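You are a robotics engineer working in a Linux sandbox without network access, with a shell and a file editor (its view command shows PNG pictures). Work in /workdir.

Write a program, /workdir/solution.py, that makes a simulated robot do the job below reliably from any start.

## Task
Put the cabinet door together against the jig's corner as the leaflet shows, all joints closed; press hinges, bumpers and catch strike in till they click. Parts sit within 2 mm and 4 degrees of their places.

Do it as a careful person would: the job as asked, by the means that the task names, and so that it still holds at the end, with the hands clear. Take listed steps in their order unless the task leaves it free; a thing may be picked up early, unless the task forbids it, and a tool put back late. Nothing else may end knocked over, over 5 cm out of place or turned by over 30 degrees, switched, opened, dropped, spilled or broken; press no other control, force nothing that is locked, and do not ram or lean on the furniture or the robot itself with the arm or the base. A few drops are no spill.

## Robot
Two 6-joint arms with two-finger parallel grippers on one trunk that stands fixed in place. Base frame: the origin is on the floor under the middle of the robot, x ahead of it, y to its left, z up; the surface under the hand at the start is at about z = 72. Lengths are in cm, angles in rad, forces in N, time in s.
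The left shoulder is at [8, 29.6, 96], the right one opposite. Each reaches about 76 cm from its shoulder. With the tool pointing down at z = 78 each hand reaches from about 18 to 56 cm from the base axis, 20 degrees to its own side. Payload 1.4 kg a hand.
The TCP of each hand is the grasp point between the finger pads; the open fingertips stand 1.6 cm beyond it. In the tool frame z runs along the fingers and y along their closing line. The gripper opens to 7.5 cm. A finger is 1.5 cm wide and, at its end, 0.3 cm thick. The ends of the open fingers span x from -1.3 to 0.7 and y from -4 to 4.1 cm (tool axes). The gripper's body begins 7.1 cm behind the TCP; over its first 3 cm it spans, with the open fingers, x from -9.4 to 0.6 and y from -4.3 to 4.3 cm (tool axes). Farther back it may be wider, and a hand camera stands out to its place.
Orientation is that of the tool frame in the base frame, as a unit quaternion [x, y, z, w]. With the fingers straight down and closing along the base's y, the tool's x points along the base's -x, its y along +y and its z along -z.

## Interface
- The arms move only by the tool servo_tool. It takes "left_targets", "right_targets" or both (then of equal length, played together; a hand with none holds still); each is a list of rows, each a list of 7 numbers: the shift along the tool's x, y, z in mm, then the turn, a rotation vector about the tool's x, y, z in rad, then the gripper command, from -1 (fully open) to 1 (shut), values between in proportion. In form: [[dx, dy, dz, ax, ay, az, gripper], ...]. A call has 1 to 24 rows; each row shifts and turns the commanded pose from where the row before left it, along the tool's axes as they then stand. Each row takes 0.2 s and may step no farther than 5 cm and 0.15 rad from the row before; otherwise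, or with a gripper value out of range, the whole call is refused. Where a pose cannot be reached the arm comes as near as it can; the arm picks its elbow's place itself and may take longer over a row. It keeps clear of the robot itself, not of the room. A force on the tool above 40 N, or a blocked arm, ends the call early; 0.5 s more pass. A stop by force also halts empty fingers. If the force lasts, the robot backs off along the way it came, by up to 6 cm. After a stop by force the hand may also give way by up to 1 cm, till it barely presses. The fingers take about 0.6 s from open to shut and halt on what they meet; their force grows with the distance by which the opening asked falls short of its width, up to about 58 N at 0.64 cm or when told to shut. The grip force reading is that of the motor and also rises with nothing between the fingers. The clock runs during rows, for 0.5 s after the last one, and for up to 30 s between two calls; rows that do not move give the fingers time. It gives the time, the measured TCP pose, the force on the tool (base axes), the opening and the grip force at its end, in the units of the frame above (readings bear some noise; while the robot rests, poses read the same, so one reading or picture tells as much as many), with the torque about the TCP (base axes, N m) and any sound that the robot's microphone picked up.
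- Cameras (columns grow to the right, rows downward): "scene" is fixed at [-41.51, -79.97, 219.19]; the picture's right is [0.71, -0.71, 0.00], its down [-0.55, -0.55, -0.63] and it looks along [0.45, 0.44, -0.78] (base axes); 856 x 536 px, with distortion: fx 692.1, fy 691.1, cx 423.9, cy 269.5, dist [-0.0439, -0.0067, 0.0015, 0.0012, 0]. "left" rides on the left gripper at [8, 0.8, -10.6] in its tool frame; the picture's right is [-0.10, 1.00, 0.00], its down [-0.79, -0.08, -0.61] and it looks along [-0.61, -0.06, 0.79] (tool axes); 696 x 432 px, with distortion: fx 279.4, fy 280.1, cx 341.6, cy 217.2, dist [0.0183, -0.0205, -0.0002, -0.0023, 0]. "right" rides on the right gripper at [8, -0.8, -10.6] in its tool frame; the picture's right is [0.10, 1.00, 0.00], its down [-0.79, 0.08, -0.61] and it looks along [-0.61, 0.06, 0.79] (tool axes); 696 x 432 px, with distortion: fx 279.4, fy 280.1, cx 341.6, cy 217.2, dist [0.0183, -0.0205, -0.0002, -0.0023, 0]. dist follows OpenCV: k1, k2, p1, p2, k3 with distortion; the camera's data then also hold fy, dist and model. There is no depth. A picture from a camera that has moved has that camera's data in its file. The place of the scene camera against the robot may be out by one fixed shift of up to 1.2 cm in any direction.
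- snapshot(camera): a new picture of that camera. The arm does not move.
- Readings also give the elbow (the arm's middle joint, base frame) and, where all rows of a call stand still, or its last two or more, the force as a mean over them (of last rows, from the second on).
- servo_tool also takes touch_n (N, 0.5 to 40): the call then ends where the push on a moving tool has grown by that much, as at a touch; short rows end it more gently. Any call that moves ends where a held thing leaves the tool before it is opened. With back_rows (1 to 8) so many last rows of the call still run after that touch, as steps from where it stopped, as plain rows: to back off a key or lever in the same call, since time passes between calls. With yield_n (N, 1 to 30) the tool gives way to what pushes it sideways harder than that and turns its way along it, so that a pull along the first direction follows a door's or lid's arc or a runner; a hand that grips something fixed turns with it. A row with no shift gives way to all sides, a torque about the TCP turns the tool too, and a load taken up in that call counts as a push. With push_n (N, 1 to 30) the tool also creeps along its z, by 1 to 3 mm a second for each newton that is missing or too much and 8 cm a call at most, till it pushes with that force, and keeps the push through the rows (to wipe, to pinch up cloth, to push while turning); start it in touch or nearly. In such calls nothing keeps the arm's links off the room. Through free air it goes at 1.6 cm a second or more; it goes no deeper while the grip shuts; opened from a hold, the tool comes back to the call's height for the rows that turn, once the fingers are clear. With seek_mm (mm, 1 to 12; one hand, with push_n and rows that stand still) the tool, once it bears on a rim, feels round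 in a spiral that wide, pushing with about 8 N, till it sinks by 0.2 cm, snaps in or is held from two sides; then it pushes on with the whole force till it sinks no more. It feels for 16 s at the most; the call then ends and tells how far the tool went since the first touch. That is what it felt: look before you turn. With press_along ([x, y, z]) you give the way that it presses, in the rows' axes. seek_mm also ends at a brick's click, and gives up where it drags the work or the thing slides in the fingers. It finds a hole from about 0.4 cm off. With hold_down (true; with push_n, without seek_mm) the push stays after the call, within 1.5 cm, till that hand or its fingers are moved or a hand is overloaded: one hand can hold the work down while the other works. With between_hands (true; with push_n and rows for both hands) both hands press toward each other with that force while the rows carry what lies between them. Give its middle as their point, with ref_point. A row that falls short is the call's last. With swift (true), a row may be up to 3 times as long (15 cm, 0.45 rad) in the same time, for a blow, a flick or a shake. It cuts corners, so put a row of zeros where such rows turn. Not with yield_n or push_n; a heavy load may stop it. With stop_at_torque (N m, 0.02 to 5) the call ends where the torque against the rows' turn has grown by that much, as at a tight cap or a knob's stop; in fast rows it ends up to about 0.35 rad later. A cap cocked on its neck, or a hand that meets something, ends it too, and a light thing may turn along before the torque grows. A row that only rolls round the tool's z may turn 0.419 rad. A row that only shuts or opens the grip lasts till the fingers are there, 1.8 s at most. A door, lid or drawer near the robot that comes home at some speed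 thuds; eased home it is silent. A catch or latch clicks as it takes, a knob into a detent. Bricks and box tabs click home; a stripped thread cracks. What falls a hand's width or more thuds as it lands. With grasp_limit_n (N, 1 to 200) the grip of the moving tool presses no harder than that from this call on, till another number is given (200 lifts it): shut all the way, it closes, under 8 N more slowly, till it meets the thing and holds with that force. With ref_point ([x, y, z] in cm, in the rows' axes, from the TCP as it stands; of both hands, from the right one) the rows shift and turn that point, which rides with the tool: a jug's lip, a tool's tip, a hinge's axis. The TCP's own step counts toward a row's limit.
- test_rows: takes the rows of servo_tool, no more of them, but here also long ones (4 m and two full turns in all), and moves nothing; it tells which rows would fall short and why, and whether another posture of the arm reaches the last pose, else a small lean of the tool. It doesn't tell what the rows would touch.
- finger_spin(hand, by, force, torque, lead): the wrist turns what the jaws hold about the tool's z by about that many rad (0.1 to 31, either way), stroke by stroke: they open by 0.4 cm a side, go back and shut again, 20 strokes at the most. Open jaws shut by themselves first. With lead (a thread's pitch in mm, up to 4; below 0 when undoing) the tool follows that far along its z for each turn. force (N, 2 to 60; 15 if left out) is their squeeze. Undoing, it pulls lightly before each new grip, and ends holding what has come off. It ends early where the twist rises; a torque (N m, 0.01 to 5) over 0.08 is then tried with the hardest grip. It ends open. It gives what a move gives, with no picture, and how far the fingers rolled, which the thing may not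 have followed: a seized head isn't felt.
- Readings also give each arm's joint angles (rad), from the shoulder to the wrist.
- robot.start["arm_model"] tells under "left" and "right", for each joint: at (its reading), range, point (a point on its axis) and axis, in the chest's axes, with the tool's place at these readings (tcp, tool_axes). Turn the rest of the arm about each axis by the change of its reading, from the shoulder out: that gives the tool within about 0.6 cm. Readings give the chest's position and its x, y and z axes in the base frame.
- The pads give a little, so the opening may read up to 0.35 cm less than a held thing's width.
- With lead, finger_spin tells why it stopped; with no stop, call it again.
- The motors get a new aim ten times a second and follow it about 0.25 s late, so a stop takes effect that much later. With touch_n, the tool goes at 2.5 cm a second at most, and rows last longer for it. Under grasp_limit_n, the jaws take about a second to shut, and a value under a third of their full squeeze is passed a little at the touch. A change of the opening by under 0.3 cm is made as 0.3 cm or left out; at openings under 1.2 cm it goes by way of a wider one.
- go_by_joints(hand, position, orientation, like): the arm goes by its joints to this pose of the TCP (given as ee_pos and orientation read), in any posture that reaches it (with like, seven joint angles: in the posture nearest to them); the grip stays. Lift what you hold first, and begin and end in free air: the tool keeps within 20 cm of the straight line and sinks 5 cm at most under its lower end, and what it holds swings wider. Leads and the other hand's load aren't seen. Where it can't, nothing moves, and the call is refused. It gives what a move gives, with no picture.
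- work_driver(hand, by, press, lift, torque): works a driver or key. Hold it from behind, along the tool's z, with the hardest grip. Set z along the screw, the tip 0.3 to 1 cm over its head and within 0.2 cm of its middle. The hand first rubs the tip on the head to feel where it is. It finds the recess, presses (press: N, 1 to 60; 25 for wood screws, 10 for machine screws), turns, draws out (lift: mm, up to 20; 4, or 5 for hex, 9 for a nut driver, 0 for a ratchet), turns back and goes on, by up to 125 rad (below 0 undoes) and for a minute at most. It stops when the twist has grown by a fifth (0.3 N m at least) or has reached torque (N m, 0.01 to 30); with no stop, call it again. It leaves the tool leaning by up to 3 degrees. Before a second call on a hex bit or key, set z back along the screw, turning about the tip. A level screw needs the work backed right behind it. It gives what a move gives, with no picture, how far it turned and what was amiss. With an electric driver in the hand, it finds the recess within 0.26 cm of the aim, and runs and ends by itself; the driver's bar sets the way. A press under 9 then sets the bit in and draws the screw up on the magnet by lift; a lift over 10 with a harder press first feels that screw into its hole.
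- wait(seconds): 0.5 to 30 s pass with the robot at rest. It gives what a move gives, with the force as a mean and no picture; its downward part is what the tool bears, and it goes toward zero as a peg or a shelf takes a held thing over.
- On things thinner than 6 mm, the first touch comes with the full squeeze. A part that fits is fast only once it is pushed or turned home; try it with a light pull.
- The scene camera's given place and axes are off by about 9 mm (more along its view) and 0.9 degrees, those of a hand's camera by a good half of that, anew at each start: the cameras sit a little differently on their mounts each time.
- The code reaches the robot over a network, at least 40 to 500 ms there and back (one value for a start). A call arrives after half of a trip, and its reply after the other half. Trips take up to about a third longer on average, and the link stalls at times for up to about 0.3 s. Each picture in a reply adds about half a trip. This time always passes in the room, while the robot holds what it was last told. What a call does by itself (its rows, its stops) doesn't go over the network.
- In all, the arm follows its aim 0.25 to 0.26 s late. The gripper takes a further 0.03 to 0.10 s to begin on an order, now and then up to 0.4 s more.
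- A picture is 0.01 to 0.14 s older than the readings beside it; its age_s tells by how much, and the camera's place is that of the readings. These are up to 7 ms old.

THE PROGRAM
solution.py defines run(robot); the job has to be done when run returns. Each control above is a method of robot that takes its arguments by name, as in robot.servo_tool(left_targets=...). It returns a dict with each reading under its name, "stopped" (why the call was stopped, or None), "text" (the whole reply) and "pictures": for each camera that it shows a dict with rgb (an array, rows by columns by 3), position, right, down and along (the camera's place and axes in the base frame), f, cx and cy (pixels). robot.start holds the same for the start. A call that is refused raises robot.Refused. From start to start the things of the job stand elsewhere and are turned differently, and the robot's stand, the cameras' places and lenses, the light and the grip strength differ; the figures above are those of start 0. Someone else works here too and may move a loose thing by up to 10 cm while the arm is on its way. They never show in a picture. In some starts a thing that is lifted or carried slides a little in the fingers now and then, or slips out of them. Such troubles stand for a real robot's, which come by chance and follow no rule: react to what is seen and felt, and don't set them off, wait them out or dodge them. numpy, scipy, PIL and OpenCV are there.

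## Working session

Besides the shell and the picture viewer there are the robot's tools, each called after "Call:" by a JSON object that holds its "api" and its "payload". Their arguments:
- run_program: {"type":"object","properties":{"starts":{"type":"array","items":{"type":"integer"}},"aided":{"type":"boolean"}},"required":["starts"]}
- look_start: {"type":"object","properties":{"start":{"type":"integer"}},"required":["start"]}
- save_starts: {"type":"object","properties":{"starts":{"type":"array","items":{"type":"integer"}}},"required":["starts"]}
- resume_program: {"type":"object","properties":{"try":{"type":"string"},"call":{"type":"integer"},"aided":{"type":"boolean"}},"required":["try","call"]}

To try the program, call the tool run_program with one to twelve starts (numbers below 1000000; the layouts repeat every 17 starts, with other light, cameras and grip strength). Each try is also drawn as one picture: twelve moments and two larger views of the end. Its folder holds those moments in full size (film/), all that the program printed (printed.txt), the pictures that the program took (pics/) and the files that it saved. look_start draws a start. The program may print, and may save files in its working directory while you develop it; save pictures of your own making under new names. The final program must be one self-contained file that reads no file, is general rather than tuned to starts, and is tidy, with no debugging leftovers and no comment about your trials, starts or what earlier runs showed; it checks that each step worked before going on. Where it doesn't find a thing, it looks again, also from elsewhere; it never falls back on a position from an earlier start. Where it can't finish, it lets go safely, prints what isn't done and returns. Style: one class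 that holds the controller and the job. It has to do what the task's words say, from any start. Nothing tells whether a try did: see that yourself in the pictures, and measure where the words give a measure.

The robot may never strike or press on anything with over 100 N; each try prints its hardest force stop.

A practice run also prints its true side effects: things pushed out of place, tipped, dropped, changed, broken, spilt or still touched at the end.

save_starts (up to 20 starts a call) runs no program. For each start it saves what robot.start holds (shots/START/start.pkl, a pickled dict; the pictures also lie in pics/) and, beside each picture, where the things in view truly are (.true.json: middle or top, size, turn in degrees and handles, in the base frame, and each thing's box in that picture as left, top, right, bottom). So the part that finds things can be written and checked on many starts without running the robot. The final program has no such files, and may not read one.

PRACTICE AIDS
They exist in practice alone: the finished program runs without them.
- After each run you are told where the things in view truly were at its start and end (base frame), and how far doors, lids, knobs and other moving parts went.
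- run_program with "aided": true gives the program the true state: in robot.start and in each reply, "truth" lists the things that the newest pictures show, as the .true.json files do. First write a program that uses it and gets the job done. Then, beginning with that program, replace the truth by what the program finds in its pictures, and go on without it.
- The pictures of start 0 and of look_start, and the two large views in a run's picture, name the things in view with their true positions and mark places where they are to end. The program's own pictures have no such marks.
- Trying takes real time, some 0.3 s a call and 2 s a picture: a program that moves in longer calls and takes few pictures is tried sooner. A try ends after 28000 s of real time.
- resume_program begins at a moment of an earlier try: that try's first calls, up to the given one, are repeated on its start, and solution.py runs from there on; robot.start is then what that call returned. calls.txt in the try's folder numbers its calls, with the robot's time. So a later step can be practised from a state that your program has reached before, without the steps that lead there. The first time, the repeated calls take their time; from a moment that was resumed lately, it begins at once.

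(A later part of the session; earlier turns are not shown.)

```bash
cd /workdir/dev; cat src/00_head* src/10_robot* src/15_parts*
```

```text
"""Puts the plank door together in its jig and presses its hardware in.

Lengths are in cm. A pose is a 4 x 4 matrix in the base frame; most functions also take stacks of them.
The arms' readings are a few degrees off, so the job begins by calibrating both arms and their cameras
from pictures. Every part is then found in pictures, carried, pushed home and measured again.
"""
import contextlib
import itertools
from types import SimpleNamespace

import cv2
import numpy as np
from scipy import linalg, ndimage, optimize, sparse
from scipy.sparse.csgraph import connected_components
from scipy.spatial import ConvexHull
from scipy.spatial.transform import Rotation

X, Y, Z = np.eye(3)


# ---------------------------------------------------------------- poses

def pose(shift=(0, 0, 0), turn=(0, 0, 0)):
    """The pose with this position and rotation vector."""
    shift, turn = np.broadcast_arrays(np.asarray(shift, float), np.asarray(turn, float))
    frame = np.zeros(shift.shape[:-1] + (4, 4))
    frame[..., :3, :3] = Rotation.from_rotvec(np.array(turn).reshape(-1, 3)).as_matrix().reshape(shift.shape + (3,))
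    frame[..., :3, 3] = shift
    frame[..., 3, 3] = 1
    return frame


def turned(axis, degrees):
    return pose(turn=np.multiply.outer(np.radians(degrees), axis))


def inv(frame):
    back = np.zeros_like(frame)
    back[..., :3, :3] = np.swapaxes(frame[..., :3, :3], -1, -2)
    back[..., :3, 3:] = -back[..., :3, :3] @ frame[..., :3, 3:]
    back[..., 3, 3] = 1
    return back


def apply(frame, points):
    return np.asarray(points) @ np.swapaxes(frame[..., :3, :3], -1, -2) + frame[..., None, :3, 3]


def rotvec(frame):
    return Rotation.from_matrix(frame[..., :3, :3].reshape(-1, 3, 3)).as_rotvec().reshape(frame.shape[:-2] + (3,))


def nudged(frame, twist):
    """The pose shifted and turned about its own origin, both in base axes."""
    moved = pose(turn=twist[..., 3:]) @ frame
    moved[..., :3, 3] = frame[..., :3, 3] + twist[..., :3]
    return moved


def twist_between(start, end):
    return np.concatenate([end[..., :3, 3] - start[..., :3, 3], rotvec(end @ inv(start))], -1)


def carried(start, end):
    """The matrix that turns a twist about one point into the same twist about another."""
    return np.block([[np.eye(3), np.cross(end - start, np.eye(3))], [np.zeros((3, 3)), np.eye(3)]])


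def length(vectors):
    return np.linalg.norm(vectors, axis=-1)


def unit(vectors):
    return vectors / np.maximum(length(vectors), 1e-9)[..., None]


def grid(*axes):
    """All combinations of the given coordinates, one to a row."""
    return np.stack(np.meshgrid(*axes, indexing="ij"), -1).reshape(-1, len(axes)).astype(float)


# ---------------------------------------------------------------- the robot (the right arm mirrors the left)

HANDS = {"left": 1, "right": -1}
LINKS = np.array([[6, 30, 96], [2, 0, 0], [0, 0, 26.4], [24.5, 0, 6], [0, 0, -7.4], [0, 0, 0]])
AXES = np.array([-Z, Y, Y, Y, X, Z])
ZEROS = np.array([0, 0, 1, 1, 1, 0]) * np.pi / 2
LIMITS = np.array([[-2.583, -1.536, 0.3, -1.536, 0.035, -2.059], [3.019, 2.059, 3.054, 1.536, 3.107, 2.059]])
WRIST = np.array([-4.4, 0, -16.63])
LINK_WEIGHTS = 9.8 * np.array([1.5, 1.0, 0.45, 0.4, 0.7])
DOWN = turned(Y, 180)
FULL_OPENING = 7.5
FRICTION = np.array([3, 6, 5.5, 5, 4.5, 4]) / 1000  # how far each joint trails its command
STIFFNESS = np.array([75, 75, 75, 11, 11, 10]) * 100  # N cm for each rad that a joint is off its command
FINGERTIP = np.array([-0.15, 0, 1.5])

# A finger's sections: z, the x of its sloping edge, and its thickness. Its straight edge lies at FINGER_FRONT.
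FINGER_FRONT = 0.57
FINGER = np.array([[1.6, -0.9, 0.27], [0.9, -1.2, 0.38], [-0.4, -2.3, 0.57], [-1.6, -3.4, 0.86], [-2.4, -4.2, 1.15],
                   [-6.0, -8.4, 2.5], [-7.1, -9.4, 2.6]])
# Straight edges of the fingers' outline as the left camera sees it: the finger's side and two points.
FINGER_EDGES = np.array([
    [-1, 0.609, -2.380, -5.216, 0.603, -0.888, -1.665], [-1, 0.575, -0.625, -0.594, 0.578, -0.273, 1.335],
    [-1, -1.188, 0.000, 0.785, -3.973, -0.163, -2.320], [-1, 0.421, -2.475, -6.256, -1.277, -2.474, -6.257],
    [1, 0.568, 0.874, -1.566, 0.570, 2.175, -4.661], [1, 0.547, 0.292, 1.336, 0.554, 0.602, -0.407],
    [1, -1.033, -0.007, 0.949, -3.364, 0.107, -1.641], [1, 0.387, 2.465, -5.747, 0.389, 2.466, -6.721],
    [1, 0.153, 2.531, -6.939, -0.582, 2.537, -6.935], [1, 0.628, -1.481, -6.440, 0.611, -2.730, -6.430]])

# Each joint truly stands off its reading by a constant, by its give under load and by its backlash.
JOINT_ERRORS = np.array([[0] * 6, [0, 5e-4, 7e-4, 8e-3, 11e-3, 9e-3], [24e-4, 5e-4, 5e-4, 10e-4, 15e-4, 5e-4]])
JOINT_ERROR_SPREAD = np.array([[1e-4, 0.007, 0.007, 0.035, 0.035, 0.035], [1e-4] * 3 + [1e-3] * 3, [4e-4] * 6])
MOUNT_SPREAD = np.repeat([0.8, 0.012], 3)
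VIEW_SPREAD = np.repeat([0.03, 0.0008], 3)


def mirrored(hand, frame):
    flip = np.array([1, HANDS[hand], 1, 1])
    return frame * flip * flip[:, None]


def aimed(x, y, z, yaw=0, pitch=0, lean=0):
    """A tool pose: fingers down, then leant to the left, pitched outward and turned about the vertical."""
    return pose([x, y, z]) @ turned(Z, yaw) @ turned(Y, -pitch) @ turned(X, lean) @ DOWN


def drawn_mount(hand):
    """The camera's pose in the tool frame by the robot's data."""
    side = HANDS[hand]
    right, along = np.array([-0.0975 * side, 0.9952, 0]), np.array([-0.6083, -0.0596 * side, 0.7915])
    axes = np.column_stack([right, np.cross(along, right), along])
    return pose([8, 0.8 * side, -10.6], Rotation.from_matrix(axes).as_rotvec())


def forward(hand, joints):
    """The frames of the six joints and of the tool."""
    frame, frames = np.eye(4), []
    for i in range(6):
        frame = frame @ pose(LINKS[i], np.multiply.outer(joints[..., i] - ZEROS[i], AXES[i]))
        frames.append(frame)
    frames.append(frame @ DOWN @ pose(-WRIST))
    return mirrored(hand, np.stack(frames, -3))


def inverse(hand, tool):
    """The joint angles for a tool pose, elbow up. Out of reach, the elbow's angle falls outside its limits."""
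    link = mirrored(hand, tool) @ pose(WRIST) @ DOWN
    x, y, z = np.moveaxis(link[..., :3, 3] - LINKS[0], -1, 0)
    swing = -np.arctan2(y, x)
    wrist = pose(turn=np.multiply.outer(swing, Z)) @ link
    pitch = np.arctan2(wrist[..., 0, 2], wrist[..., 2, 2])
    out = np.hypot(x, y) - LINKS[1, 0] - LINKS[4, 2] * np.sin(pitch)
    up = z - LINKS[4, 2] * np.cos(pitch)
    upper, fore = length(LINKS[2]), length(LINKS[3])
    bend = np.arccos(np.clip((out ** 2 + up ** 2 - upper ** 2 - fore ** 2) / (2 * upper * fore), -1, 1))
    lift = np.arctan2(out, up) - np.arctan2(fore * np.sin(bend), upper + fore * np.cos(bend))
    elbow = bend + np.arctan2(LINKS[3, 2], LINKS[3, 0])
    side = np.pi / 2 - np.arcsin(np.clip(wrist[..., 1, 2], -1, 1))
    roll = np.arctan2(wrist[..., 1, 0], wrist[..., 1, 1])
    return np.stack([swing, lift, elbow, pitch + np.pi - lift - elbow, side, roll], -1)


def slack(joints):
    """How far the joint nearest to a limit is from it."""
    return np.minimum(joints - LIMITS[0], LIMITS[1] - joints).min(-1)


def jacobian(hand, frames, point):
    """For each joint, the twist that it gives to a point riding with the tool."""
    axes = HANDS[hand] * np.einsum("...jik,jk->...ji", frames[..., :6, :3, :3], AXES * [1, HANDS[hand], 1])
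    return np.concatenate([np.cross(axes, point[..., None, :] - frames[..., :6, :3, 3]), axes], -1)


def bearing(arm, frames, force):
    """The joints' torques, in N cm, with which the arm's working point exerts a force."""
    levers = jacobian(arm.hand, frames, apply(frames[..., -1, :, :], [arm.point])[..., 0, :])[..., :3]
    return np.einsum("...ij,...j->...i", levers, force @ base_of(arm)[:3, :3])


def error_terms(arm, joints, force):
    """What JOINT_ERRORS are multiplied by. The arm's drift is the way that each joint last moved."""
    frames = forward(arm.hand, joints)
    origins = frames[..., :3, 3]
    centres = [(origins[..., i, :] + origins[..., i + 1, :]) / 2 for i in range(1, 5)]
    centres.append(apply(frames[..., 6, :, :], [[WRIST[0], 0, -10]])[..., 0, :])
    torque = -(bearing(arm, frames, force) + sum(weight * jacobian(arm.hand, frames, centre)[..., 2] * (np.arange(6) <= i + 1)
                                                 for i, (weight, centre) in enumerate(zip(LINK_WEIGHTS, centres)))) / 100
    return np.stack([np.ones_like(torque), torque, np.clip(torque / 0.05 - arm.drift, -1, 1)], -2)


def finger_points(opening, sections=FINGER, across=(0, 1)):
    """Points on the outer and inner faces of both fingers, in the tool frame."""
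    points = np.array([[FINGER_FRONT + (back - FINGER_FRONT) * part, opening / 2 + layer * thickness * (1 - part / 2), z]
                       for z, back, thickness in sections for part in across for layer in (0, 1)])
    return np.stack([points, points * [1, -1, 1]])


def base_of(arm):
    return pose(arm.state[24:27], arm.state[27:30])


def joints_for(arm, tools):
    """The joint angles that the arm reads with its tool truly at these poses, but for its give."""
    return inverse(arm.hand, inv(base_of(arm)) @ tools) - arm.state[:6]


def off_body(points):
    """How far points in the robot's frame are from its platform, the arms' feet and the mast."""
    x, y, z = np.moveaxis(points, -1, 0)
    above = np.minimum(z - 85, np.minimum(np.hypot(x - 6, np.abs(y) - 30) - 7, np.hypot(x, y) - 9))
    return np.maximum(np.maximum(x - 16.8, np.abs(y) - 44.5), above)


def eased(count):
    parts = np.linspace(0, 1, count + 1)
    return 0.4 * parts + 0.6 * parts ** 2 * (3 - 2 * parts)


def between(arm, start, end, parts):
    """Poses between two, as the joints turn evenly; where the tool turns little, it keeps to the straight line."""
    parts = parts[:, None]
    joints = joints_for(arm, start) * (1 - parts) + joints_for(arm, end) * parts
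    path = base_of(arm) @ forward(arm.hand, joints + arm.state[:6])[:, -1]
    if length(twist_between(start, end)[3:]) < 0.3:
        path[:, :3, 3] = start[:3, 3] * (1 - parts) + end[:3, 3] * parts
    return path


def reachable_steps(start, path):
    """The path with its first poses drawn toward the start, so that no step is longer than a row may be."""
    path = path.copy()
    for i, goal in enumerate(path):
        step = twist_between(start, goal)
        start = path[i] = nudged(start, step / max(1, length(step[:3]) / 4.9, length(step[3:]) / 0.148))
    return path


# ---------------------------------------------------------------- the parts
# The jig's frame is the world: its origin is the inner corner on the plate, x runs to the far fence, y to the left one.

BENCH = -0.6
TABLE, WOOD, WHITE, PLATE, METAL, RUBBER = range(6)


def box(x, y, z, bevel=0.0):
    cuts = (1 - np.eye(3)) * bevel if bevel else np.zeros((1, 3))
    return np.concatenate([grid(*([low + cut, high - cut] for (low, high), cut in zip((x, y, z), row))) for row in cuts])


def lathe(profile, x=0.0, y=0.0, sides=16):
    """Points round an upright axis; the profile lists radii and heights."""
    angles = np.arange(sides) * 2 * np.pi / sides
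    return np.array([[x + r * np.cos(angle), y - r * np.sin(angle), z] for r, z in profile for angle in angles])


def rim(corners, closed=True, spacing=0.45, trim=0.25):
    """Points and directions along a polygon's sides. Seen from above, the light face lies to their left."""
    corners, rows = np.asarray(corners, float), []
    for start, end in zip(corners[:None if closed else -1], np.roll(corners, -1, 0)):
        span = length(end - start)
        places = np.linspace(trim, span - trim, int(span / spacing) + 1) if span > 3 * trim else [span / 2]
        rows += [[start + (end - start) * place / span, (end - start) / span] for place in places]
    return np.array(rows)


def top_rim(piece):
    (x0, y0, _), (x1, y1, z) = piece.min(0), piece.max(0)
    return rim([[x0, y0, z], [x1, y0, z], [x1, y1, z], [x0, y1, z]])


def shape(name, colour, pieces, rests=(0,), rims=None, turns=(0,), lengthwise=0 * X, **more):
    """A kind of thing: convex pieces, the tilts about its y at which it rests, and the turns that leave it the same."""
    points = np.concatenate(pieces)
    rests = np.array([pose(-apply(tilt, points)[:, 2].min() * Z) @ tilt for tilt in turned(Y, rests)])
    faces = [np.unique(ConvexHull(piece).equations.round(5), axis=0) for piece in pieces]
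    return SimpleNamespace(name=name, colour=colour, pieces=pieces, faces=faces, points=points, rests=rests, rims=rims,
                           middle=(points.min(0) + points.max(0)) / 2, turns=turned(Z, turns), lengthwise=lengthwise, **more)


def board(name, colour, size, holes=(), groove=None, tongues=()):
    """A flat part with holes (x, y, radius) in its top. Its marks are spots that look darker than those beside them."""
    half = np.array(size) / 2
    body = box(*np.column_stack([-half, half]))
    rims = [top_rim(body)] + [rim(lathe([(r, half[2])], x, y, 24 if r > 1 else 8)) for x, y, r in holes]
    marks = [[[x, y, half[2]], (r + 0.5) * X, Z] for x, y, r in holes]
    if groove is not None:
        along = np.cross(groove, Z) * half
        marks += [[groove * half + along * part + 0.1 * Z, 0.58 * Z, groove] for part in (-0.7, -0.35, 0, 0.35, 0.7)]
    return shape(name, colour, [body, *tongues], rims=np.concatenate(rims), turns=(0,) if marks else (0, 180), half=half,
                 marks=np.array(marks), lengthwise=np.eye(3)[half.argmax()])


HINGE_STILE = board("hinge stile", WOOD, (5.5, 28, 1.9), groove=-X,
                    holes=[hole for y in (-8, 8) for hole in ((0.5, y, 1.75), (-0.45, y - 2.35, 0.4), (-0.45, y + 2.35, 0.4))])
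CATCH_STILE = board("catch stile", WOOD, (5.5, 28, 1.9), groove=X, holes=[(-1, y, 0.41) for y in (-11.5, 0, 11.5)])
RAIL = board("rail", WOOD, (12, 5, 1.9), groove=-Y, tongues=[box((-6.7, 6.7), (-1.75, 2.5), (-0.3, 0.3))])
PLANK = board("plank", WHITE, (4.4, 19.4, 0.6))
BLOCK = board("block", WOOD, (2.5, 13, 1.5))
HINGE = shape("hinge", METAL, rests=(0, -105), pieces=[
    lathe([(1.53, -1.2), (1.73, -0.95), (1.73, 0)]), lathe([(1.88, 0), (1.88, 0.1)]), box((-1.9, 0.3), (-3.1, 3.1), (0, 0.1)),
    *(lathe([(0.28, -1), (0.39, -0.8), (0.39, 0)], -0.95, y, 8) for y in (-2.35, 2.35)),
    box((0.27, 0.95), (-0.64, 0.64), (0, 2)), box((-0.1, 1.3), (-0.85, 0.85), (1.5, 6.6), 0.12)])
BUMPER = shape("bumper", RUBBER, rests=(-90, 180, 0), turns=np.arange(-90, 90, 15), pieces=[
    lathe([(0.7, 0), (0.7, 0.85), (0.5, 1.1)]), lathe([(0.3, -0.9), (0.4, -0.75), (0.4, 0)])])
STRIKE = shape("catch strike", METAL, rests=(0, -90, 180), turns=np.arange(-90, 90, 15), pieces=[
    lathe([(0.9, 0), (0.9, 0.93), (0.84, 1)]), lathe([(0.32, -0.8), (0.4, -0.68), (0.4, 0)])])
STRIPS = [box((-16.72, -6.3), (y - 0.6, y + 0.6), (0, 0.62)) for y in (-9, -19)]
FENCES = [box((0, 1.5), (-30.5, 1.5), (0, 1.2)), box((-26.5, 0), (0, 1.5), (0, 1.2))]
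RACK = [box((x - 0.5, x + 0.5), (-53.7, -33.5), (BENCH, 0.3)) for x in (-10.2, -22.2)] + [box((-22, -10), (-34.5, -33.5), (BENCH, 0.3))]
JIG = shape("jig", PLATE, [box((-26.5, 1.5), (-30.5, 1.5), (BENCH, 0)), *STRIPS, *FENCES, *RACK], rims=np.concatenate(
    [*map(top_rim, STRIPS), rim([[-0.5, -30.5, 0], [-26.5, -30.5, 0], [-26.5, -0.5, 0]], False),
     rim([[0.07, -0.5, 0], [0.07, -29.5, 0]], False)]))
LEAN = np.array([0.47, 0, 0.883])
LEAFLET = shape("leaflet", WHITE, [np.concatenate([grid(np.linspace(-21.3, 21.3, 9), np.linspace(0, 30, 7), [-0.3]) @ [Y, LEAN, X],
                                                   grid([5, 10, 15, 19], [-21.3, 21.3], [0, 0.3])])],
                rims=rim([21 * Y + 14 * LEAN, 21 * Y, -21 * Y, -21 * Y + 14 * LEAN], False))
BOARDS = HINGE_STILE, CATCH_STILE, RAIL, RAIL, PLANK, PLANK, PLANK
HARDWARE = HINGE, HINGE, BUMPER, BUMPER, STRIKE
LOOK_ALIKE = {WOOD: [WOOD], WHITE: [WHITE], METAL: [WHITE, METAL, RUBBER], RUBBER: [METAL, RUBBER]}


# The boards in the leaflet's order: each one's place, where it may be let go from there, and the pushes that take it home.
# The grooves are deeper than the planks need, so a push of no force is stopped by sight; each plank moves the last one on.
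DOOR = [(HINGE_STILE, pose([-2.75, -14, 0.95]), grid([-4.75, -6.75, -8.75], [-1.4], [0.62]), [(Y, 5), (X, 5), (Y, 5)]),
        (RAIL, pose([-11.5, -2.5, 0.95]), [[-1.8, -1, 0]], [(Y, 5), (X, 5)]),
        (PLANK, pose([-7.25, -14, 0.92]), [[-1.75, -2.6, 0]], [(Y, 3), (X, 0)]),
        (PLANK, pose([-11.58, -14, 0.92]), [[-1.45, -2.6, 0]], [(Y, 3), (X, 0)]),
        (PLANK, pose([-15.9, -14, 0.92]), [[-0.3, -2.9, 0]], [(X, 0), (Y, 3), (X, 0)]),
        (RAIL, pose([-11.5, -25.6, 0.95], np.pi * Z), [[-1.7, -1.6, 0]], [(X, 4), (Y, 0), (X, 5)]),
        (CATCH_STILE, pose([-20.25, -14, 0.95]), [[-1.55, -1.3, 0]], [(Y, 5), (X, 5)])]
# The hardware in the leaflet's order: the stile that takes it, and the mouth of its hole there.
SEATS = [(HINGE, HINGE_STILE, [0.5, 8, 0.95]), (HINGE, HINGE_STILE, [0.5, -8, 0.95]), (STRIKE, CATCH_STILE, [-1, 0, 0.95]),
         (BUMPER, CATCH_STILE, [-1, 11.5, 0.95]), (BUMPER, CATCH_STILE, [-1, -11.5, 0.95])]


def thing_at(kind, frame):
    return SimpleNamespace(kind=kind, pose=frame, riders=[], tried=[], goal=None, home=False)


def top_of(thing):
    return apply(thing.pose, thing.kind.points)[:, 2].max()


def near_jig(points, margin):
    """Whether any of these points is over the jig's plate or within a margin of it."""
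    plate = JIG.pieces[0][:, :2]
    return (np.abs(points[..., :2] - plate.mean(0)) < np.ptp(plate, axis=0) / 2 + margin).all(-1).any(-1)


def shift_to(thing, frame):
    """Gives a thing a new pose; the hardware that sits in it goes along."""
    for rider in thing.riders:
        rider.pose = frame @ inv(thing.pose) @ rider.pose
    thing.pose = frame
```

```bash
cd /workdir/dev; cat src/20_pictures* src/25_fit*
```

```text
# ---------------------------------------------------------------- pictures

BENCH_TONE = np.float32([55, 100, 128])
# By material: how its tones step at its outline, from outside to inside.
TINTS = {WOOD: [2, 0, 0], WHITE: [1, 0.5, 0], PLATE: [2, 0, 0], METAL: [0, 1, 0], RUBBER: [-0.3, 1, 0]}


def pixels(view, local):
    """Where points given in the camera's frame appear in its picture."""
    depth = np.maximum(local[..., 2], 0.5)
    x, y = local[..., 0] / depth, local[..., 1] / depth
    k1, k2, p1, p2 = view.distortion[:4].tolist()
    r = x * x + y * y
    fade = 3.2 / np.maximum(r, 3.2)
    gain = 1 + fade * r * (k1 + fade * r * k2)
    (fx, _, cx), (_, fy, cy) = view.lens[:2].tolist()
    return np.stack([fx * (x * gain + fade * (2 * p1 * x * y + p2 * (r + 2 * x * x))) + cx,
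                     fy * (y * gain + fade * (p1 * (r + 2 * y * y) + 2 * p2 * x * y)) + cy], -1).astype(np.float32)


def sample(image, spots, mode=cv2.INTER_LINEAR):
    """The image's values at these pixel positions; zero outside it."""
    flat = spots.reshape(-1, 2).astype(np.float32)
    padded = np.concatenate([flat, np.zeros((1024 - len(flat) % 1024, 2), np.float32)]).reshape(-1, 1024, 2)
    values = cv2.remap(image, padded, None, mode).reshape(-1, *image.shape[2:])[:len(flat)]
    return values.reshape(spots.shape[:-1] + image.shape[2:])


def project(view, points):
    """Pixels of base-frame points, and which of them the picture shows clear of the gripper."""
    back = inv(view.pose).astype(points.dtype)
    local = points @ back[:3, :3].T + back[:3, 3]
    spots = pixels(view, local)
    return spots, (local[..., 2] > 1) & (sample(view.clear, spots, cv2.INTER_NEAREST) > 0)


def rays(view, spots):
    """Directions of these pixels in the camera's frame, at unit depth."""
    flat = cv2.undistortPointsIter(np.asarray(spots, float).reshape(-1, 1, 2), view.lens, view.distortion, None, None,
                                   (cv2.TERM_CRITERIA_COUNT, 20, 0)).reshape(-1, 2)
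    return np.column_stack([flat, np.ones(len(flat))])


def paint(image, view, pieces, value, margin=0):
    """Fills in the outlines of convex pieces given in the camera's frame."""
    for piece in pieces:
        outline = cv2.convexHull(np.round(pixels(view, piece) * 8).astype(np.int32))
        cv2.fillConvexPoly(image, outline, value, shift=3)
        if margin:
            cv2.polylines(image, [outline], True, value, 2 * margin, shift=3)
    return image


def clear_of_gripper(view, mount):
    """The mask of pixels that show neither the camera's own gripper nor the lens's rim."""
    rows, columns = view.rgb.shape[:2]
    mask = np.zeros((rows, columns), np.uint8)
    cv2.circle(mask, (columns // 2, rows // 2), int(1.3 * view.lens[0, 0]), 1, -1)
    mask[:2], mask[-2:], mask[:, :2], mask[:, -2:] = 0, 0, 0, 0
    pieces = [side for i in range(len(FINGER) - 1) for side in finger_points(view.opening, FINGER[i:i + 2])]
    pieces.append(grid([-9.4, 0.8], [-4.6, 4.6], [-9, -6.3]))
    return paint(mask, view, [apply(inv(mount), piece) for piece in pieces], 0, margin=3)


def log_tones(rgb):
    """Brightness, blueness and greenness, as logarithms: a shadow changes the first one alone."""
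    logs = np.log(rgb.astype(np.float32) + 6)
    return logs @ np.array([[1 / 3, -1, -0.5], [1 / 3, 0, 1], [1 / 3, 1, -0.5]], np.float32)


def bench_tone(views, points):
    """The log_tones of the bench top, the brownest thing among these points, as one camera sees it."""
    sights = [(view, *project(view, points)) for view in views]
    tones = log_tones(np.concatenate([sample(cv2.blur(view.rgb, (3, 3)), spots[seen]) for view, spots, seen in sights]))
    brown = np.abs(tones[:, 1] - np.percentile(tones[:, 1], 12)) < 0.06
    return np.median(tones[brown], 0)


def toned(rgb, bench):
    """The picture in brightness, blueness and greenness, scaled so that the bench top reads BENCH_TONE."""
    tones = log_tones(cv2.GaussianBlur(rgb.astype(np.float32), (0, 0), 0.6)) - bench
    tones[..., 0] = np.exp(tones[..., 0]) - 1
    return np.clip(BENCH_TONE + 0.5 + tones * np.float32([BENCH_TONE[0], 100, 100]), 0, 255).astype(np.uint8)


def likeness(tones, colour):
    """From 0 to 1, how much these tones look like that material."""
    light, blue, green = np.moveaxis(tones.astype(np.float32) - BENCH_TONE, -1, 0)

    def above(values, low, high):
        return np.clip((values - low) / (high - low), 0, 1)

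    if colour == TABLE:
        return above(blue, 30, 15) * above(green, -11, -6)
    if colour == WOOD:
        return above(light + blue, -10, 90) * above(blue, 48, 36)
    if colour == WHITE:
        return above(light, 5, 50) * above(blue, 30, 45)
    if colour == PLATE:
        return above(green, -4, -10) * above(light, 10, -15)
    if colour == METAL:
        return above(blue - 22 * above(light, 5, -25), 25, 45)
    return above(blue, 45, 70) * above(light, 10, -10)


def plane(low, high, step, z):
    """A level grid of points, x along the rows and y along the columns."""
    xs, ys = np.arange(low[0], high[0], step), np.arange(low[1], high[1], step)
    return grid(xs, ys, [z]).astype(np.float32).reshape(len(xs), len(ys), 3)


# ---------------------------------------------------------------- calibration

def outline_distance(rgb):
    """Signed distance in pixels to the outline of the dark gripper before a light wall, at threefold size."""
    grey = cv2.resize(rgb.mean(2, dtype=np.float32), None, fx=3, fy=3, interpolation=cv2.INTER_CUBIC)
    rows, columns = grey.shape
    split = cv2.threshold(grey[rows // 2:, columns // 5:-columns // 5].clip(0, 255).astype(np.uint8), 0, 1, cv2.THRESH_OTSU)[0]
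    low, high = (cv2.blur(spread(grey, np.ones((25, 25))), (9, 9)) for spread in (cv2.erode, cv2.dilate))
    dark = grey < np.where((low < split) & (high > split) & (high - low > 70), (low + high) / 2, split)
    outlines = cv2.findContours(dark.astype(np.uint8), cv2.RETR_EXTERNAL, cv2.CHAIN_APPROX_NONE)[0]
    gripper = max(outlines, key=lambda outline: cv2.pointPolygonTest(outline, (columns / 2, 0.95 * rows), True))
    inside = cv2.drawContours(np.zeros(dark.shape, np.uint8), [gripper], -1, 1, -1)
    distance = cv2.distanceTransform(1 - inside, cv2.DIST_L2, 5) - cv2.distanceTransform(inside, cv2.DIST_L2, 5)
    return cv2.GaussianBlur(distance + inside - np.float32(0.5), (0, 0), 1.2) / 3


def mount_from_fingers(hand, views):
    """The twist from the drawn to the true camera mount by the fingers' outline, and the misfit in pixels."""
    maps = [outline_distance(view.rgb) for view in views]
    along = np.linspace(0, 1, 7)[:, None, None]
    edges = FINGER_EDGES[:, 1:4] * (1 - along) + FINGER_EDGES[:, 4:] * along

    def misfit(scaled):
        back, parts = inv(nudged(drawn_mount(hand), scaled * MOUNT_SPREAD)), []
        for view, distance in zip(views, maps):
            points = (edges + FINGER_EDGES[:, :1] * view.opening / 2 * Y).reshape(-1, 3) * [1, HANDS[hand], 1]
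            spots = pixels(view, apply(back, points)) * 3 + 1
            parts.append(ndimage.map_coordinates(distance, spots.T[::-1], order=1, mode="nearest"))
        return np.concatenate(parts + [0.3 * scaled])

    def slopes(scaled):
        return optimize.approx_fprime(scaled, misfit, 0.01)

    fit = optimize.least_squares(misfit, np.zeros(6), slopes, loss="soft_l1", f_scale=0.5)
    return fit.x * MOUNT_SPREAD, np.percentile(np.abs(fit.fun), 80)


def matched_features(views, level):
    """Features of the bench in all views: the view and the ray of each, and the pairs that look alike."""
    sift = cv2.SIFT_create(contrastThreshold=0.015, edgeThreshold=6, enable_precise_upscale=True)
    found = []
    for view in views:
        y = view.pose[1, 3]
        points = plane([14, y - 33], [76, y + 33], 0.12, level)
        spots, seen = project(view, points)
        flat = sample(cv2.cvtColor(view.rgb, cv2.COLOR_RGB2GRAY), spots, cv2.INTER_CUBIC)
        keys = sift.detect(flat, cv2.erode(seen.astype(np.uint8), np.ones((11, 11))))
        keys = [cv2.KeyPoint(*key.pt, key.size, 0, key.response, key.octave)
                for key in {key.pt: key for key in keys if key.size < 12}.values()]
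        looks = sift.compute(flat, keys)[1]
        at = np.array([key.pt for key in keys])
        places = points[0, 0] + np.column_stack([at[:, ::-1] * 0.12, np.zeros(len(at))])
        found.append((places, rays(view, project(view, places)[0]), np.sqrt(looks / looks.sum(1, keepdims=True))))
    first = np.cumsum([0] + [len(places) for places, _, _ in found])
    pairs = []
    for (i, a), (j, b) in itertools.combinations(enumerate(found), 2):
        alike = (a[2] @ b[2].T) * (length(a[0][:, None] - b[0]) < 8)
        rows, best = np.arange(len(alike)), alike.argmax(1)
        second, top = np.partition(alike, -2)[:, -2:].T
        good = (alike.argmax(0)[best] == rows) & (top > 0.9) & (1 - top < 0.55 * (1 - second))
        if good.sum() >= 8:
            pairs.append(np.column_stack([first[i] + rows[good], first[j] + best[good]]))
    owners = np.repeat(np.arange(len(views)), np.diff(first))
    return owners, np.concatenate([ray for _, ray, _ in found]), np.concatenate(pairs)


def true_frames(hand, state, joints, terms):
    """The frames of forward by a calibration state: the joints' errors, the camera mount's, then the robot's pose."""
    return pose(state[24:27], state[27:30]) @ forward(hand, joints + (terms * state[:18].reshape(3, 6)).sum(-2))


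def modelled_cameras(views, state):
    """Camera poses and their derivatives by the state, which goes on with a small twist for each view."""
    hand, terms = views[0].hand, np.array([view.terms for view in views])
    frames = true_frames(hand, state, np.array([view.joints for view in views]), terms)
    cameras = frames[:, -1] @ nudged(drawn_mount(hand), state[18:24])
    by_joints = np.tile(jacobian(hand, frames, cameras[:, :3, 3]).transpose(0, 2, 1), 3) * terms.reshape(-1, 1, 18)
    by_base = [carried(state[24:27], camera[:3, 3]) for camera in cameras]
    slopes = np.concatenate([by_joints, np.kron(np.eye(2), frames[:, -1, :3, :3]), by_base], 2).reshape(-1, 30)
    return nudged(cameras, state[30:].reshape(-1, 6)), np.hstack([slopes, np.eye(len(slopes))])


def adjust_bundle(views, state, prior, spread, sightings, level, level_spread, scales):
    """Fits the state and the landmarks to sightings (view, landmark, ray).

    Returns them, the state's information matrix and each sighting's misfit in pixels.
    """
    owners, marks, directions = sightings
    count, rows, focal = marks.max() + 1, np.arange(len(marks) + 1), views[0].lens[0, 0]
    cameras = modelled_cameras(views, state)[0][owners]
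    sight = np.einsum("nij,nj->ni", cameras[:, :3, :3], directions)
    hits = cameras[:, :3, 3] + sight * ((level - cameras[:, 2, 3]) / sight[:, 2])[:, None]
    points = np.column_stack([np.bincount(marks, column) / np.bincount(marks) for column in hits.T])
    for scale in scales:
        cameras, slopes = modelled_cameras(views, state)
        turn, reach = cameras[owners, :3, :3], points[marks] - cameras[owners, :3, 3]
        local = np.einsum("nji,nj->ni", turn, reach)
        image = local[:, :2] / local[:, 2:]
        error = (directions[:, :2] - image) * focal
        weight = 2 / scale / np.sqrt(1 + (length(error) / scale) ** 2)
        by_point = (np.eye(3)[:2] - image[:, :, None] * Z) @ turn.transpose(0, 2, 1)
        by_point *= (weight * focal / local[:, 2])[:, None, None]
        by_camera = np.concatenate([-by_point, np.cross(by_point, reach[:, None])], 2)
        blocks = np.tile(np.diag([0.01, 0.01, level_spread ** -2]), (count, 1, 1))
        np.add.at(blocks, marks, by_point.transpose(0, 2, 1) @ by_point)
        undo = sparse.bsr_matrix((np.linalg.inv(blocks), np.arange(count), np.arange(count + 1)))
        by_point = sparse.bsr_matrix((by_point, marks, rows))
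        by_camera = sparse.bsr_matrix((by_camera, owners, rows), (2 * len(marks), 6 * len(views)))
        pull, mixed = (error * weight[:, None]).ravel(), by_camera.T @ by_point
        point_pull = by_point.T @ pull + np.outer(level - points[:, 2], Z).ravel() / level_spread ** 2
        normal = slopes.T @ (by_camera.T @ by_camera - mixed @ undo @ mixed.T).toarray() @ slopes
        drive = slopes.T @ (by_camera.T @ pull - mixed @ (undo @ point_pull))
        normal += np.diag(spread ** -2)
        step = np.linalg.solve(normal, drive + (prior - state) / spread ** 2)
        state = state + step
        points += (undo @ (point_pull - mixed.T @ (slopes @ step))).reshape(-1, 3)
    return state, points, normal, length(error)


def calibration(views, mount, level):
    """The state of modelled_cameras that explains how the bench looks in one arm's views, and its information matrix."""
    prior = np.r_[JOINT_ERRORS.ravel(), mount, np.zeros(6 + 6 * len(views))]
    spread = np.r_[JOINT_ERROR_SPREAD.ravel(), np.repeat([0.015, 0.0007, 1e-5, 1e-6], 3), np.tile(VIEW_SPREAD, len(views))]
    owners, directions, pairs = matched_features(views, level)
    ends = pairs.ravel()
    sightings = owners[ends], np.arange(len(ends)) // 2, directions[ends]
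    state, points, _, misfit = adjust_bundle(views, prior, prior, spread, sightings, level, 1.0, np.geomspace(60, 3, 9))
    pairs = pairs[(misfit.reshape(-1, 2).max(1) < 2.5) & (np.abs(points[:, 2] - level) < 3)]
    tracks = connected_components(sparse.coo_matrix((np.ones(len(pairs)), pairs.T), (len(owners),) * 2), False)[1]
    sizes, seen_from = np.bincount(tracks), np.bincount(np.unique(np.column_stack([tracks, owners]), axis=0)[:, 0])
    keep = ((sizes >= 3) & (sizes == seen_from))[tracks]
    sightings = owners[keep], np.unique(tracks[keep], return_inverse=True)[1], directions[keep]
    scales = np.r_[np.geomspace(4, 0.6, 6), [0.6] * 5]
    state, _, information, _ = adjust_bundle(views, state, prior, spread, sightings, level, 100.0, scales)
    information[24:30] = information[:, 24:30] = 0
    return state, information
# ---------------------------------------------------------------- fitting a part's edges to pictures

def silhouette(view, pieces, local):
    """Points and directions, in the part's frame, along the outline of its convex pieces at this pose."""
    flats = [pixels(view, apply(local, piece)) for piece in pieces]
    hulls = [cv2.convexHull(flat, clockwise=True, returnPoints=False)[:, 0] for flat in flats]
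    rows = []
    for i, (piece, flat, hull) in enumerate(zip(pieces, flats, hulls)):
        ring = np.append(hull, hull[0])
        travelled = np.r_[0, np.cumsum(length(np.diff(flat[ring], axis=0)))]
        marks = np.arange(1, travelled[-1], max(3, travelled[-1] / 60))
        side = np.searchsorted(travelled, marks) - 1
        direction = np.diff(piece[ring], axis=0)[side]
        points = piece[ring[side]] + direction * ((marks - travelled[side]) / np.diff(travelled)[side])[:, None]
        spots, outside = pixels(view, apply(local, points)), np.ones(len(points), bool)
        for j, other in enumerate(hulls):
            if j != i:
                corners = flats[j][other]
                inward = unit(np.roll(corners, -1, 0) - corners)[:, ::-1] * [1, -1]
                outside &= ((spots[:, None] - corners) * inward).sum(2).min(1) < -1
        rows.append(np.stack([points, unit(direction)], 1)[outside])
    return np.concatenate(rows)


def edge_matches(view, kind, frame, reach):
    """Looks across each visible edge of the model, this many cm either way, for steps in the picture's tones.

    Returns the edges, their pixels and outward normals, and for each its steps' offsets and strengths.
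    """
    local = inv(view.pose) @ frame
    edges = silhouette(view, kind.pieces, local) if kind.rims is None else kind.rims
    edges = edges[project(view, apply(frame, edges[:, 0]))[1]]
    spots = pixels(view, apply(local, edges[:, 0]))
    along = unit(pixels(view, apply(local, edges[:, 0] + 0.05 * edges[:, 1])) - spots)
    normals = along[:, ::-1] * [-1, 1]
    span = np.clip(reach * view.lens[0, 0] / length(local[:3, 3]), 3, 24)
    offsets = np.arange(-round(span) - 1, round(span) + 1.1, 0.5)
    lines = spots[:, None] + normals[:, None] * offsets[:, None]
    profile = np.mean([sample(view.tones, lines + along[:, None] * k) for k in (-1.2, 0, 1.2)], 0, np.float32)
    steps = (profile[:, :-3] - profile[:, 3:]) / 1.5
    # The lens blurs in linear light, so an edge lies nearer to its bright side than the steepest step does.
    light = profile[:, :-3, 0] + profile[:, 3:, 0]
    steps[..., 0] *= 1.1 * light / (ndimage.maximum_filter1d(light, 11) + 1)
    slope = np.maximum(steps @ TINTS[kind.colour], 0.4 * length(steps))
    before, peak, after = slope[:, :-2], slope[:, 1:-1], slope[:, 2:]
    strength = peak ** 3 / (peak ** 3 + 8 ** 3) * (peak >= before) * (peak > after)
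    strength *= sample(view.clear, lines[:, 2:-3], cv2.INTER_NEAREST)
    if kind.rims is not None:
        strength[:, 1:] *= np.cumprod(1 - 0.6 * strength, 1)[:, :-1]
    found = offsets[2:-3] + 0.25 + 0.25 * np.clip((after - before) / (2 * peak - before - after + 1e-6), -1, 1)
    return edges, spots, normals, found, strength


def edge_equations(view, frame, matches, blur):
    """Normal equations for the twist that takes the frame's edges to their matches, and which are there already."""
    edges, spots, normals, found, strength = matches
    points = apply(frame, edges[:, 0])
    local = apply(inv(view.pose), points)
    scale = view.lens[0, 0] / length(local)[:, None]
    gaps = found - ((pixels(view, local) - spots) * normals).sum(1, keepdims=True)
    likely = strength * np.exp(-0.5 * (gaps / np.maximum(blur * scale, 0.8)) ** 2)
    weight = likely.sum(1) / (likely.sum(1) + 0.1) / (1 + (0.06 * scale[:, 0]) ** 2)
    error = (likely * gaps).sum(1) / (likely.sum(1) + 1e-9)
    across = np.column_stack([normals, -(normals * local[:, :2]).sum(1) / local[:, 2]]) @ view.pose[:3, :3].T
    rows = np.column_stack([across, np.cross(points - frame[:3, 3], across)]) * view.lens[0, 0] / local[:, 2:]
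    hits = np.minimum(2 * (strength * (np.abs(gaps) < np.maximum(1.2, 0.07 * scale))).sum(1), 1)
    return rows.T * weight @ rows, rows.T @ (weight * error), hits


def stages(reach):
    """How far edges are looked for, and how widely their matches are then weighed, from coarse to fine."""
    return (reach, np.array([0.6, 0.4, 0.25]) * reach), (reach / 2, np.array([0.15, 0.08, 0.05]) * reach), (0.15, [0.02] * 2)


def fit_edges(kind, guess, views, freedom, reach=0.6):
    """The pose near the guess at which the model's edges lie on the pictures', and the share of them that do.

    The rows of freedom are the twists by which the guess may be off. A board's long sides fit even where it has slid
    along them, so the share is no more than its ends and holes allow.
    """
    state = np.zeros(len(freedom))
    for span, blurs in stages(reach):
        matches = [edge_matches(view, kind, nudged(guess, state @ freedom), span) for view in views]
        for blur in blurs:
            frame = nudged(guess, state @ freedom)
            normal, drive, hits = zip(*(edge_equations(view, frame, *pair, blur) for view, *pair in zip(views, matches)))
            normal = freedom @ sum(normal) @ freedom.T + np.eye(len(state))
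            state = state + np.linalg.solve(normal, freedom @ sum(drive) - state)
    hits, edges = np.concatenate(hits), np.concatenate([match[0] for match in matches])
    ends = hits[np.abs(edges[:, 1] @ kind.lengthwise) < 0.7]
    return nudged(guess, state @ freedom), min(hits.sum() / (len(hits) + 5), 0.2 + (ends.sum() + 1) / (len(ends) + 1))


def best_fit(kind, guesses, views, freedom, reach):
    return max((fit_edges(kind, guess, views, freedom, reach) for guess in guesses), key=lambda fit: fit[1])


def loose(shift, height, tilt, yaw):
    """How far a pose may be off: level shift and height in cm, tilt and yaw in degrees."""
    return np.diag([shift, shift, height, *np.radians([tilt, tilt, yaw])])


def registration(views, prior, information, things):
    """The calibration state that also puts the edges of things (kind, pose, freedom) where the views show them."""
    ends = np.cumsum([len(prior)] + [len(freedom) for _, _, freedom in things])
    information = linalg.block_diag(information, np.eye(ends[-1] - ends[0]))
    state = prior = np.r_[prior, np.zeros(ends[-1] - ends[0])]
    columns = np.eye(len(state))
    for span, blurs in stages(0.5):
        matches = {}
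        for blur in blurs:
            cameras, slopes = modelled_cameras(views, state[:ends[0]])
            normal, drive = information.copy(), information @ (prior - state)
            for (i, view), (j, (kind, guess, freedom)) in itertools.product(enumerate(views), enumerate(things)):
                own = freedom.T @ columns[ends[j]:ends[j + 1]]
                view.pose, frame = cameras[i], nudged(guess, own @ state)
                if (i, j) not in matches:
                    matches[i, j] = edge_matches(view, kind, frame, span)
                square, pull, _ = edge_equations(view, frame, matches[i, j], blur)
                rows = own - carried(view.pose[:3, 3], frame[:3, 3]) @ slopes[6 * i:6 * i + 6] @ columns[:ends[0]]
                normal += rows.T @ square @ rows
                drive += rows.T @ pull
            state = state + np.linalg.solve(normal, drive)
    return state[:ends[0]]
```

```bash
cd /workdir/dev; cat src/30_find* 
```

```text
# ---------------------------------------------------------------- finding parts

CELL, MAP_LOW, MAP_HIGH = 0.125, np.array([-40, -90]), np.array([30, 50])


def under(relief, points):
    """What a map of the bench holds under these points."""
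    cells = np.clip(np.round((points[..., :2] - MAP_LOW) / CELL).astype(int), 0, np.array(relief.shape[:2]) - 1)
    return relief[cells[..., 0], cells[..., 1]]


def overhead(views, colour, points):
    """The likeness to a material at these points, as a mean over the views; the nearer ones count more."""
    total, weights = np.zeros((2, *points.shape[:-1]), np.float32)
    for view in views:
        spots, seen = project(view, points)
        weight = 1 / ((points[seen] - np.float32(view.pose[:3, 3])) ** 2).sum(1)
        total[seen] += weight * likeness(sample(view.tones, spots[seen]), colour)
        weights[seen] += weight
    return total / (weights + 1e-5)


def footprint(image, low, cell, pieces, value=1):
    """Fills in the plan of convex pieces on a map that begins at low."""
    for piece in pieces:
        outline = cv2.convexHull(np.round((piece[:, 1::-1] - low[::-1]) / cell * 16).astype(np.int32))
        cv2.fillConvexPoly(image, outline, value, shift=4)
    return image


def placed(kind, frame):
    return [apply(frame, piece) for piece in kind.pieces]


def standing_out(likely, plan):
    """For each place of the plan on the map, how much likelier its inside is than a band round it."""
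    band = cv2.dilate(plan, np.ones((3, 3)), iterations=4) - plan
    return cv2.matchTemplate(likely, plan / plan.sum() - band / band.sum(), cv2.TM_CCORR)


def lying(kind, count):
    """The ways that a part can lie with its middle over the origin, at so many headings."""
    frames = []
    for rest in kind.rests:
        upright_and_round = len(kind.turns) > 2 and abs(rest[2, 2]) > 0.9
        centred = pose(-apply(rest, [kind.middle])[0] * (X + Y)) @ rest
        frames += list(turned(Z, np.linspace(0, 360, 1 if upright_and_round else count, False)) @ centred)
    return np.array(frames)


def proposals(kind, views, low, high, ground, count):
    """Rough poses on the ground, the best first, at which the kind's plan stands out from its surroundings."""
    radius = length(kind.points - kind.middle).max()
    cell = np.clip(radius / 25, 0.15, 0.3)
    size = int(radius / cell) + 8
    points = plane(low - size * cell, high + size * cell, cell, 0)
    points[..., 2] = under(ground, points)
    height = 2 * kind.half[2] if kind.rims is not None else min(np.ptp(kind.points[:, 0]) / 2, 1.3)
    likely = overhead(views, kind.colour, points + np.float32(height * Z))
    likely[points[..., 2] > 3.5] = 0
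    points = points[size:-size, size:-size]
    frames = lying(kind, int(8 * radius) + 4)
    best, which = np.full(points.shape[:2], -1.0), np.zeros(points.shape[:2], int)
    for index, frame in enumerate(frames):
        pieces = placed(kind, frame)[:1 if kind.rims is not None else None]
        plan = footprint(np.zeros((2 * size + 1,) * 2, np.float32), np.full(2, -size * cell), cell, pieces)
        score = standing_out(likely, plan)
        which[score > best] = index
        best = np.maximum(best, score)
    found = []
    for _ in range(count):
        at = np.unravel_index(best.argmax(), best.shape)
        found.append(pose(points[at]) @ frames[which[at]])
        best[length(points - points[at]) < max(2, np.ptp(kind.points[:, :2], axis=0).min())] = -1
    return found


def best_views(views, kind, frame, count=4):
    """The views that show the most of a part, and the largest."""
    def worth(view):
        return project(view, apply(frame, kind.points))[1].mean() ** 2 / length(view.pose[:3, 3] - frame[:3, 3])

    return sorted(views, key=worth, reverse=True)[:count]


def in_front(piece):
    """The part of a convex piece, given in a camera's frame, that lies before the camera."""
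    near, far = piece[piece[:, 2] <= 2, None], piece[piece[:, 2] > 2]
    return np.concatenate([far, *near + (far - near) * (2 - near[..., 2:]) / (far - near)[..., 2:]])


def masked(view, pieces):
    """The view with these convex pieces left out of what it shows clearly."""
    back = inv(view.pose)
    local = [in_front(piece) for piece in (apply(back, piece) for piece in pieces) if piece[:, 2].max() > 2]
    return SimpleNamespace(**{**vars(view), "clear": paint(view.clear.copy(), view, local, 0, margin=2)})


def zoomed(view, spot, cell, size):
    """The part of a view round a spot, so many pixels either way, at about so many cm a pixel."""
    scale = length(view.pose[:3, 3] - spot) / view.lens[0, 0] / cell
    corner = size - scale * pixels(view, apply(inv(view.pose), [spot]))[0]
    warp = np.array([[scale, 0, corner[0]], [0, scale, corner[1]], [0, 0, 1]])
    tones, clear = (cv2.warpAffine(image, warp[:2], (2 * size + 1,) * 2) for image in (view.tones, view.clear))
    return SimpleNamespace(pose=view.pose, lens=warp @ view.lens, distortion=view.distortion, tones=tones, clear=clear)


def overlaps(kind, frames, shifts, views):
    """For each pose and each shift of it, from 0 to 1: how nearly the outline covers a patch of its material and no more."""
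    spot = apply(frames[0], [kind.middle])[0]
    cell = max(0.09, length(kind.points - kind.middle).max() / 22)
    size, spare = 40, int(1.5 * length(shifts).max() / cell) + 2
    total, weights = np.zeros((2, len(frames), len(shifts)))
    for view in views:
        patch = zoomed(view, spot, cell, size + spare)
        clear = patch.clear.astype(np.float32)
        likely = likeness(patch.tones, kind.colour) * clear
        at = pixels(patch, apply(inv(view.pose), spot + shifts)) - size
        for i, frame in enumerate(frames):
            inside = paint(np.zeros_like(clear), patch, placed(kind, inv(view.pose) @ frame), 1)[spare:-spare, spare:-spare]
            band = cv2.dilate(inside, np.ones((3, 3)), iterations=5) - inside
            hit, stray, seen = (cv2.matchTemplate(image, part, cv2.TM_CCORR) / (inside.sum() + 1)
                                for image, part in ((likely, inside), (likely, band), (clear, inside)))
            ratio = hit / (stray + 0.8 * seen + 0.2)
            total[i] += sample(seen * (ratio + cv2.dilate(ratio, np.ones((3, 3)))) / 2, at)
            weights[i] += sample(seen, at)
    return np.maximum(total, 0) / np.maximum(weights, 0.5)


def likely_poses(kind, views, guess, reach):
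    """The few poses near a guess in which a piece of hardware best matches the pictures, however it lies."""
    middle = apply(guess, [kind.middle])[0]
    spot = np.r_[middle[:2], apply(guess, kind.points)[:, 2].min()]
    frames, steps = pose(spot) @ lying(kind, 30 if kind is HINGE else 16), np.linspace(-reach, reach, 25)
    shifts = grid(steps, steps, [0])
    scores = overlaps(kind, frames, shifts, best_views(views, kind, guess, 3))
    return [pose(shifts[scores[i].argmax()]) @ frames[i] for i in np.argsort(-scores.max(1))[:4]]


def marks_seen(kind, frame, views):
    """From 0 to 1, how much darker the board's holes and groove look than the wood beside them."""
    spots, steps, normals = np.moveaxis(kind.marks, 1, 0)
    darker = [0.15]
    for view in views:
        facing = (unit(apply(inv(frame), [view.pose[:3, 3]]) - spots) * normals).sum(1) > 0.35
        pixel, seen = project(view, apply(frame, [spots, spots + steps, spots - steps]))
        dark, *beside = sample(view.tones, pixel)[..., 0] + 1.0
        darker += list((1 - dark / np.mean(beside, 0))[facing & seen.all(0)])
    return np.mean(np.clip(darker, 0, 0.4)) / 0.4


def find_jig(views):
    """The jig's pose in the frame of the views, by its dark plate."""
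    best, middle = (-1, None), pose([13.25, 15.25, 0])
    for level in (71.8, 72.6, 73.4):
        points = plane([5, -45], [80, 60], 0.3, level)
        likely = np.pad(overhead(views, PLATE, points), 80)
        for frame in turned(Z, np.arange(-30, 31, 2)) @ middle:
            plan, low = np.zeros((161, 161), np.float32), np.full(2, -24)
            footprint(plan, low, 0.3, [apply(frame, box((-26.5, 0), (-30.5, 0), (0, 0)))])
            score = standing_out(likely, footprint(plan, low, 0.3, apply(frame, STRIPS), 0))
            if score.max() > best[0]:
                best = score.max(), pose(points.reshape(-1, 3)[score.argmax()]) @ frame
    return best_fit(JIG, pose(grid(*[[-0.4, 0.4]] * 3)) @ best[1], views, loose(1, 0.6, 0, 2), 0.8)


def find_wall(views):
    """The x at which the bench ends."""
    points = plane([5, -62], [40, 30], 0.25, BENCH)
    return points[(np.percentile(overhead(views, TABLE, points), 85, axis=1) > 0.5).sum(), 0, 0]


def wall_pieces(wall):
    return [grid([wall], [y, y + 10], [BENCH, 10, 30]) for y in range(-120, 70, 10)]


def clutter(views, things, wall):
    """A height map of whatever dark or metal stands on the bench: what no two pictures see past."""
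    points = plane(MAP_LOW, MAP_HIGH, 2 * CELL, BENCH)
    inside = (points[..., 0] > -28) & (points[..., 0] < wall - 0.8) & (points[..., 1] < 30)
    white = [piece for thing in things if thing.kind.colour == WHITE for piece in placed(thing.kind, thing.pose)]
    verdicts = []
    for view in views:
        solid = np.maximum(likeness(view.tones, METAL), likeness(view.tones, RUBBER)) > 0.4
        verdicts.append(np.where(solid, masked(view, white + wall_pieces(wall)).clear, 2 * view.clear))
    heights = np.full(inside.shape, BENCH, np.float32)
    for level in np.arange(0.2, 12, 0.5):
        column = np.float32(points[inside] * [1, 1, 0] + level * Z)
        votes = np.array([sample(verdict, project(view, column)[0], cv2.INTER_NEAREST) * project(view, column)[1]
                          for view, verdict in zip(views, verdicts)])
        solid, free = (votes == 1).sum(0), (votes == 2).sum(0)
        inside[inside] = (solid >= 2) & (free < np.maximum(2, solid / 3))
        heights[inside] = level + 0.5
    # Low specks, and blobs that lie mostly on known things, are screws, glare or those things themselves.
    known = footprint(np.zeros(inside.shape, np.uint8), MAP_LOW, 2 * CELL,
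                      [piece for thing in things for piece in placed(thing.kind, thing.pose)])
    blobs, count = ndimage.label(ndimage.binary_dilation(heights > BENCH, iterations=2))
    labels = np.arange(count + 1)
    false = (ndimage.mean(cv2.dilate(known, np.ones((13, 13))), blobs, labels) > 0.5) | (ndimage.maximum(heights, blobs, labels) < 2)
    heights[false[blobs] | ndimage.binary_dilation(known, iterations=3)] = BENCH
    # What is tall near the wall leans on it, as the leaflets do.
    heights[np.logical_or.accumulate((heights > 12) & (points[..., 0] > wall - 17))] = 30
    heights[points[..., 0] > wall] = 60
    return heights.repeat(2, 0).repeat(2, 1)


def freedom_of(kind):
    """How a part's pose may differ from the way that it was taken to lie."""
    if kind.rims is None:
        return loose(0.6, 0.3, 5, 10) if kind is HINGE else loose(0.5, 0.1, 0, 15)
    return loose(0.6, 0.4, 8, 3) if kind is PLANK else loose(0.6, 0, 0, 4)


def viewing_distance(kind):
    return 18 + length(kind.points).max() / 2


def fitted(kind, guess, views, plain, freedom, reach):
    """The pose fitted from a guess, its score (about 1 for the real thing, below 0.5 for none) and the share of its edges seen.

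    The plain views are the same ones without what looks like the part's material but is something else.
    """
    count = 3 if kind.rims is None else 6
    frame, share = fit_edges(kind, guess, best_views(views, kind, guess, count), freedom, reach)
    if kind.rims is not None:
        return frame, share, share
    cover = overlaps(kind, [frame], np.zeros((1, 3)), best_views(plain, kind, guess, count)).item()
    return frame, 1.45 * share ** 0.3 * cover ** 1.5, share


def judged(kind, guess, views, plain):
    """As fitted, but it also counts whether a board's marks are there and whether hardware lies as it mostly does."""
    frame, score, _ = fitted(kind, guess, views, plain, freedom_of(kind), 0.5 if kind.rims is None else 0.8)
    if kind.rims is not None and len(kind.marks):
        score *= 0.55 + 0.55 * marks_seen(kind, frame, best_views(views, kind, frame, 6))
    elif kind in (BUMPER, STRIKE) and abs(frame[2, 2] - kind.rests[0, 2, 2]) > 0.5:
        score *= 0.86
    return frame, score


def exposed(thing, relief):
    """The thing's kind without those rims that lie against or under something else."""
    if thing.kind.rims is None:
        return thing.kind
    points = apply(thing.pose, thing.kind.rims[:, 0])
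    return SimpleNamespace(**{**vars(thing.kind), "rims": thing.kind.rims[points[:, 2] > under(relief, points)[:, 2] + 0.1]})
```

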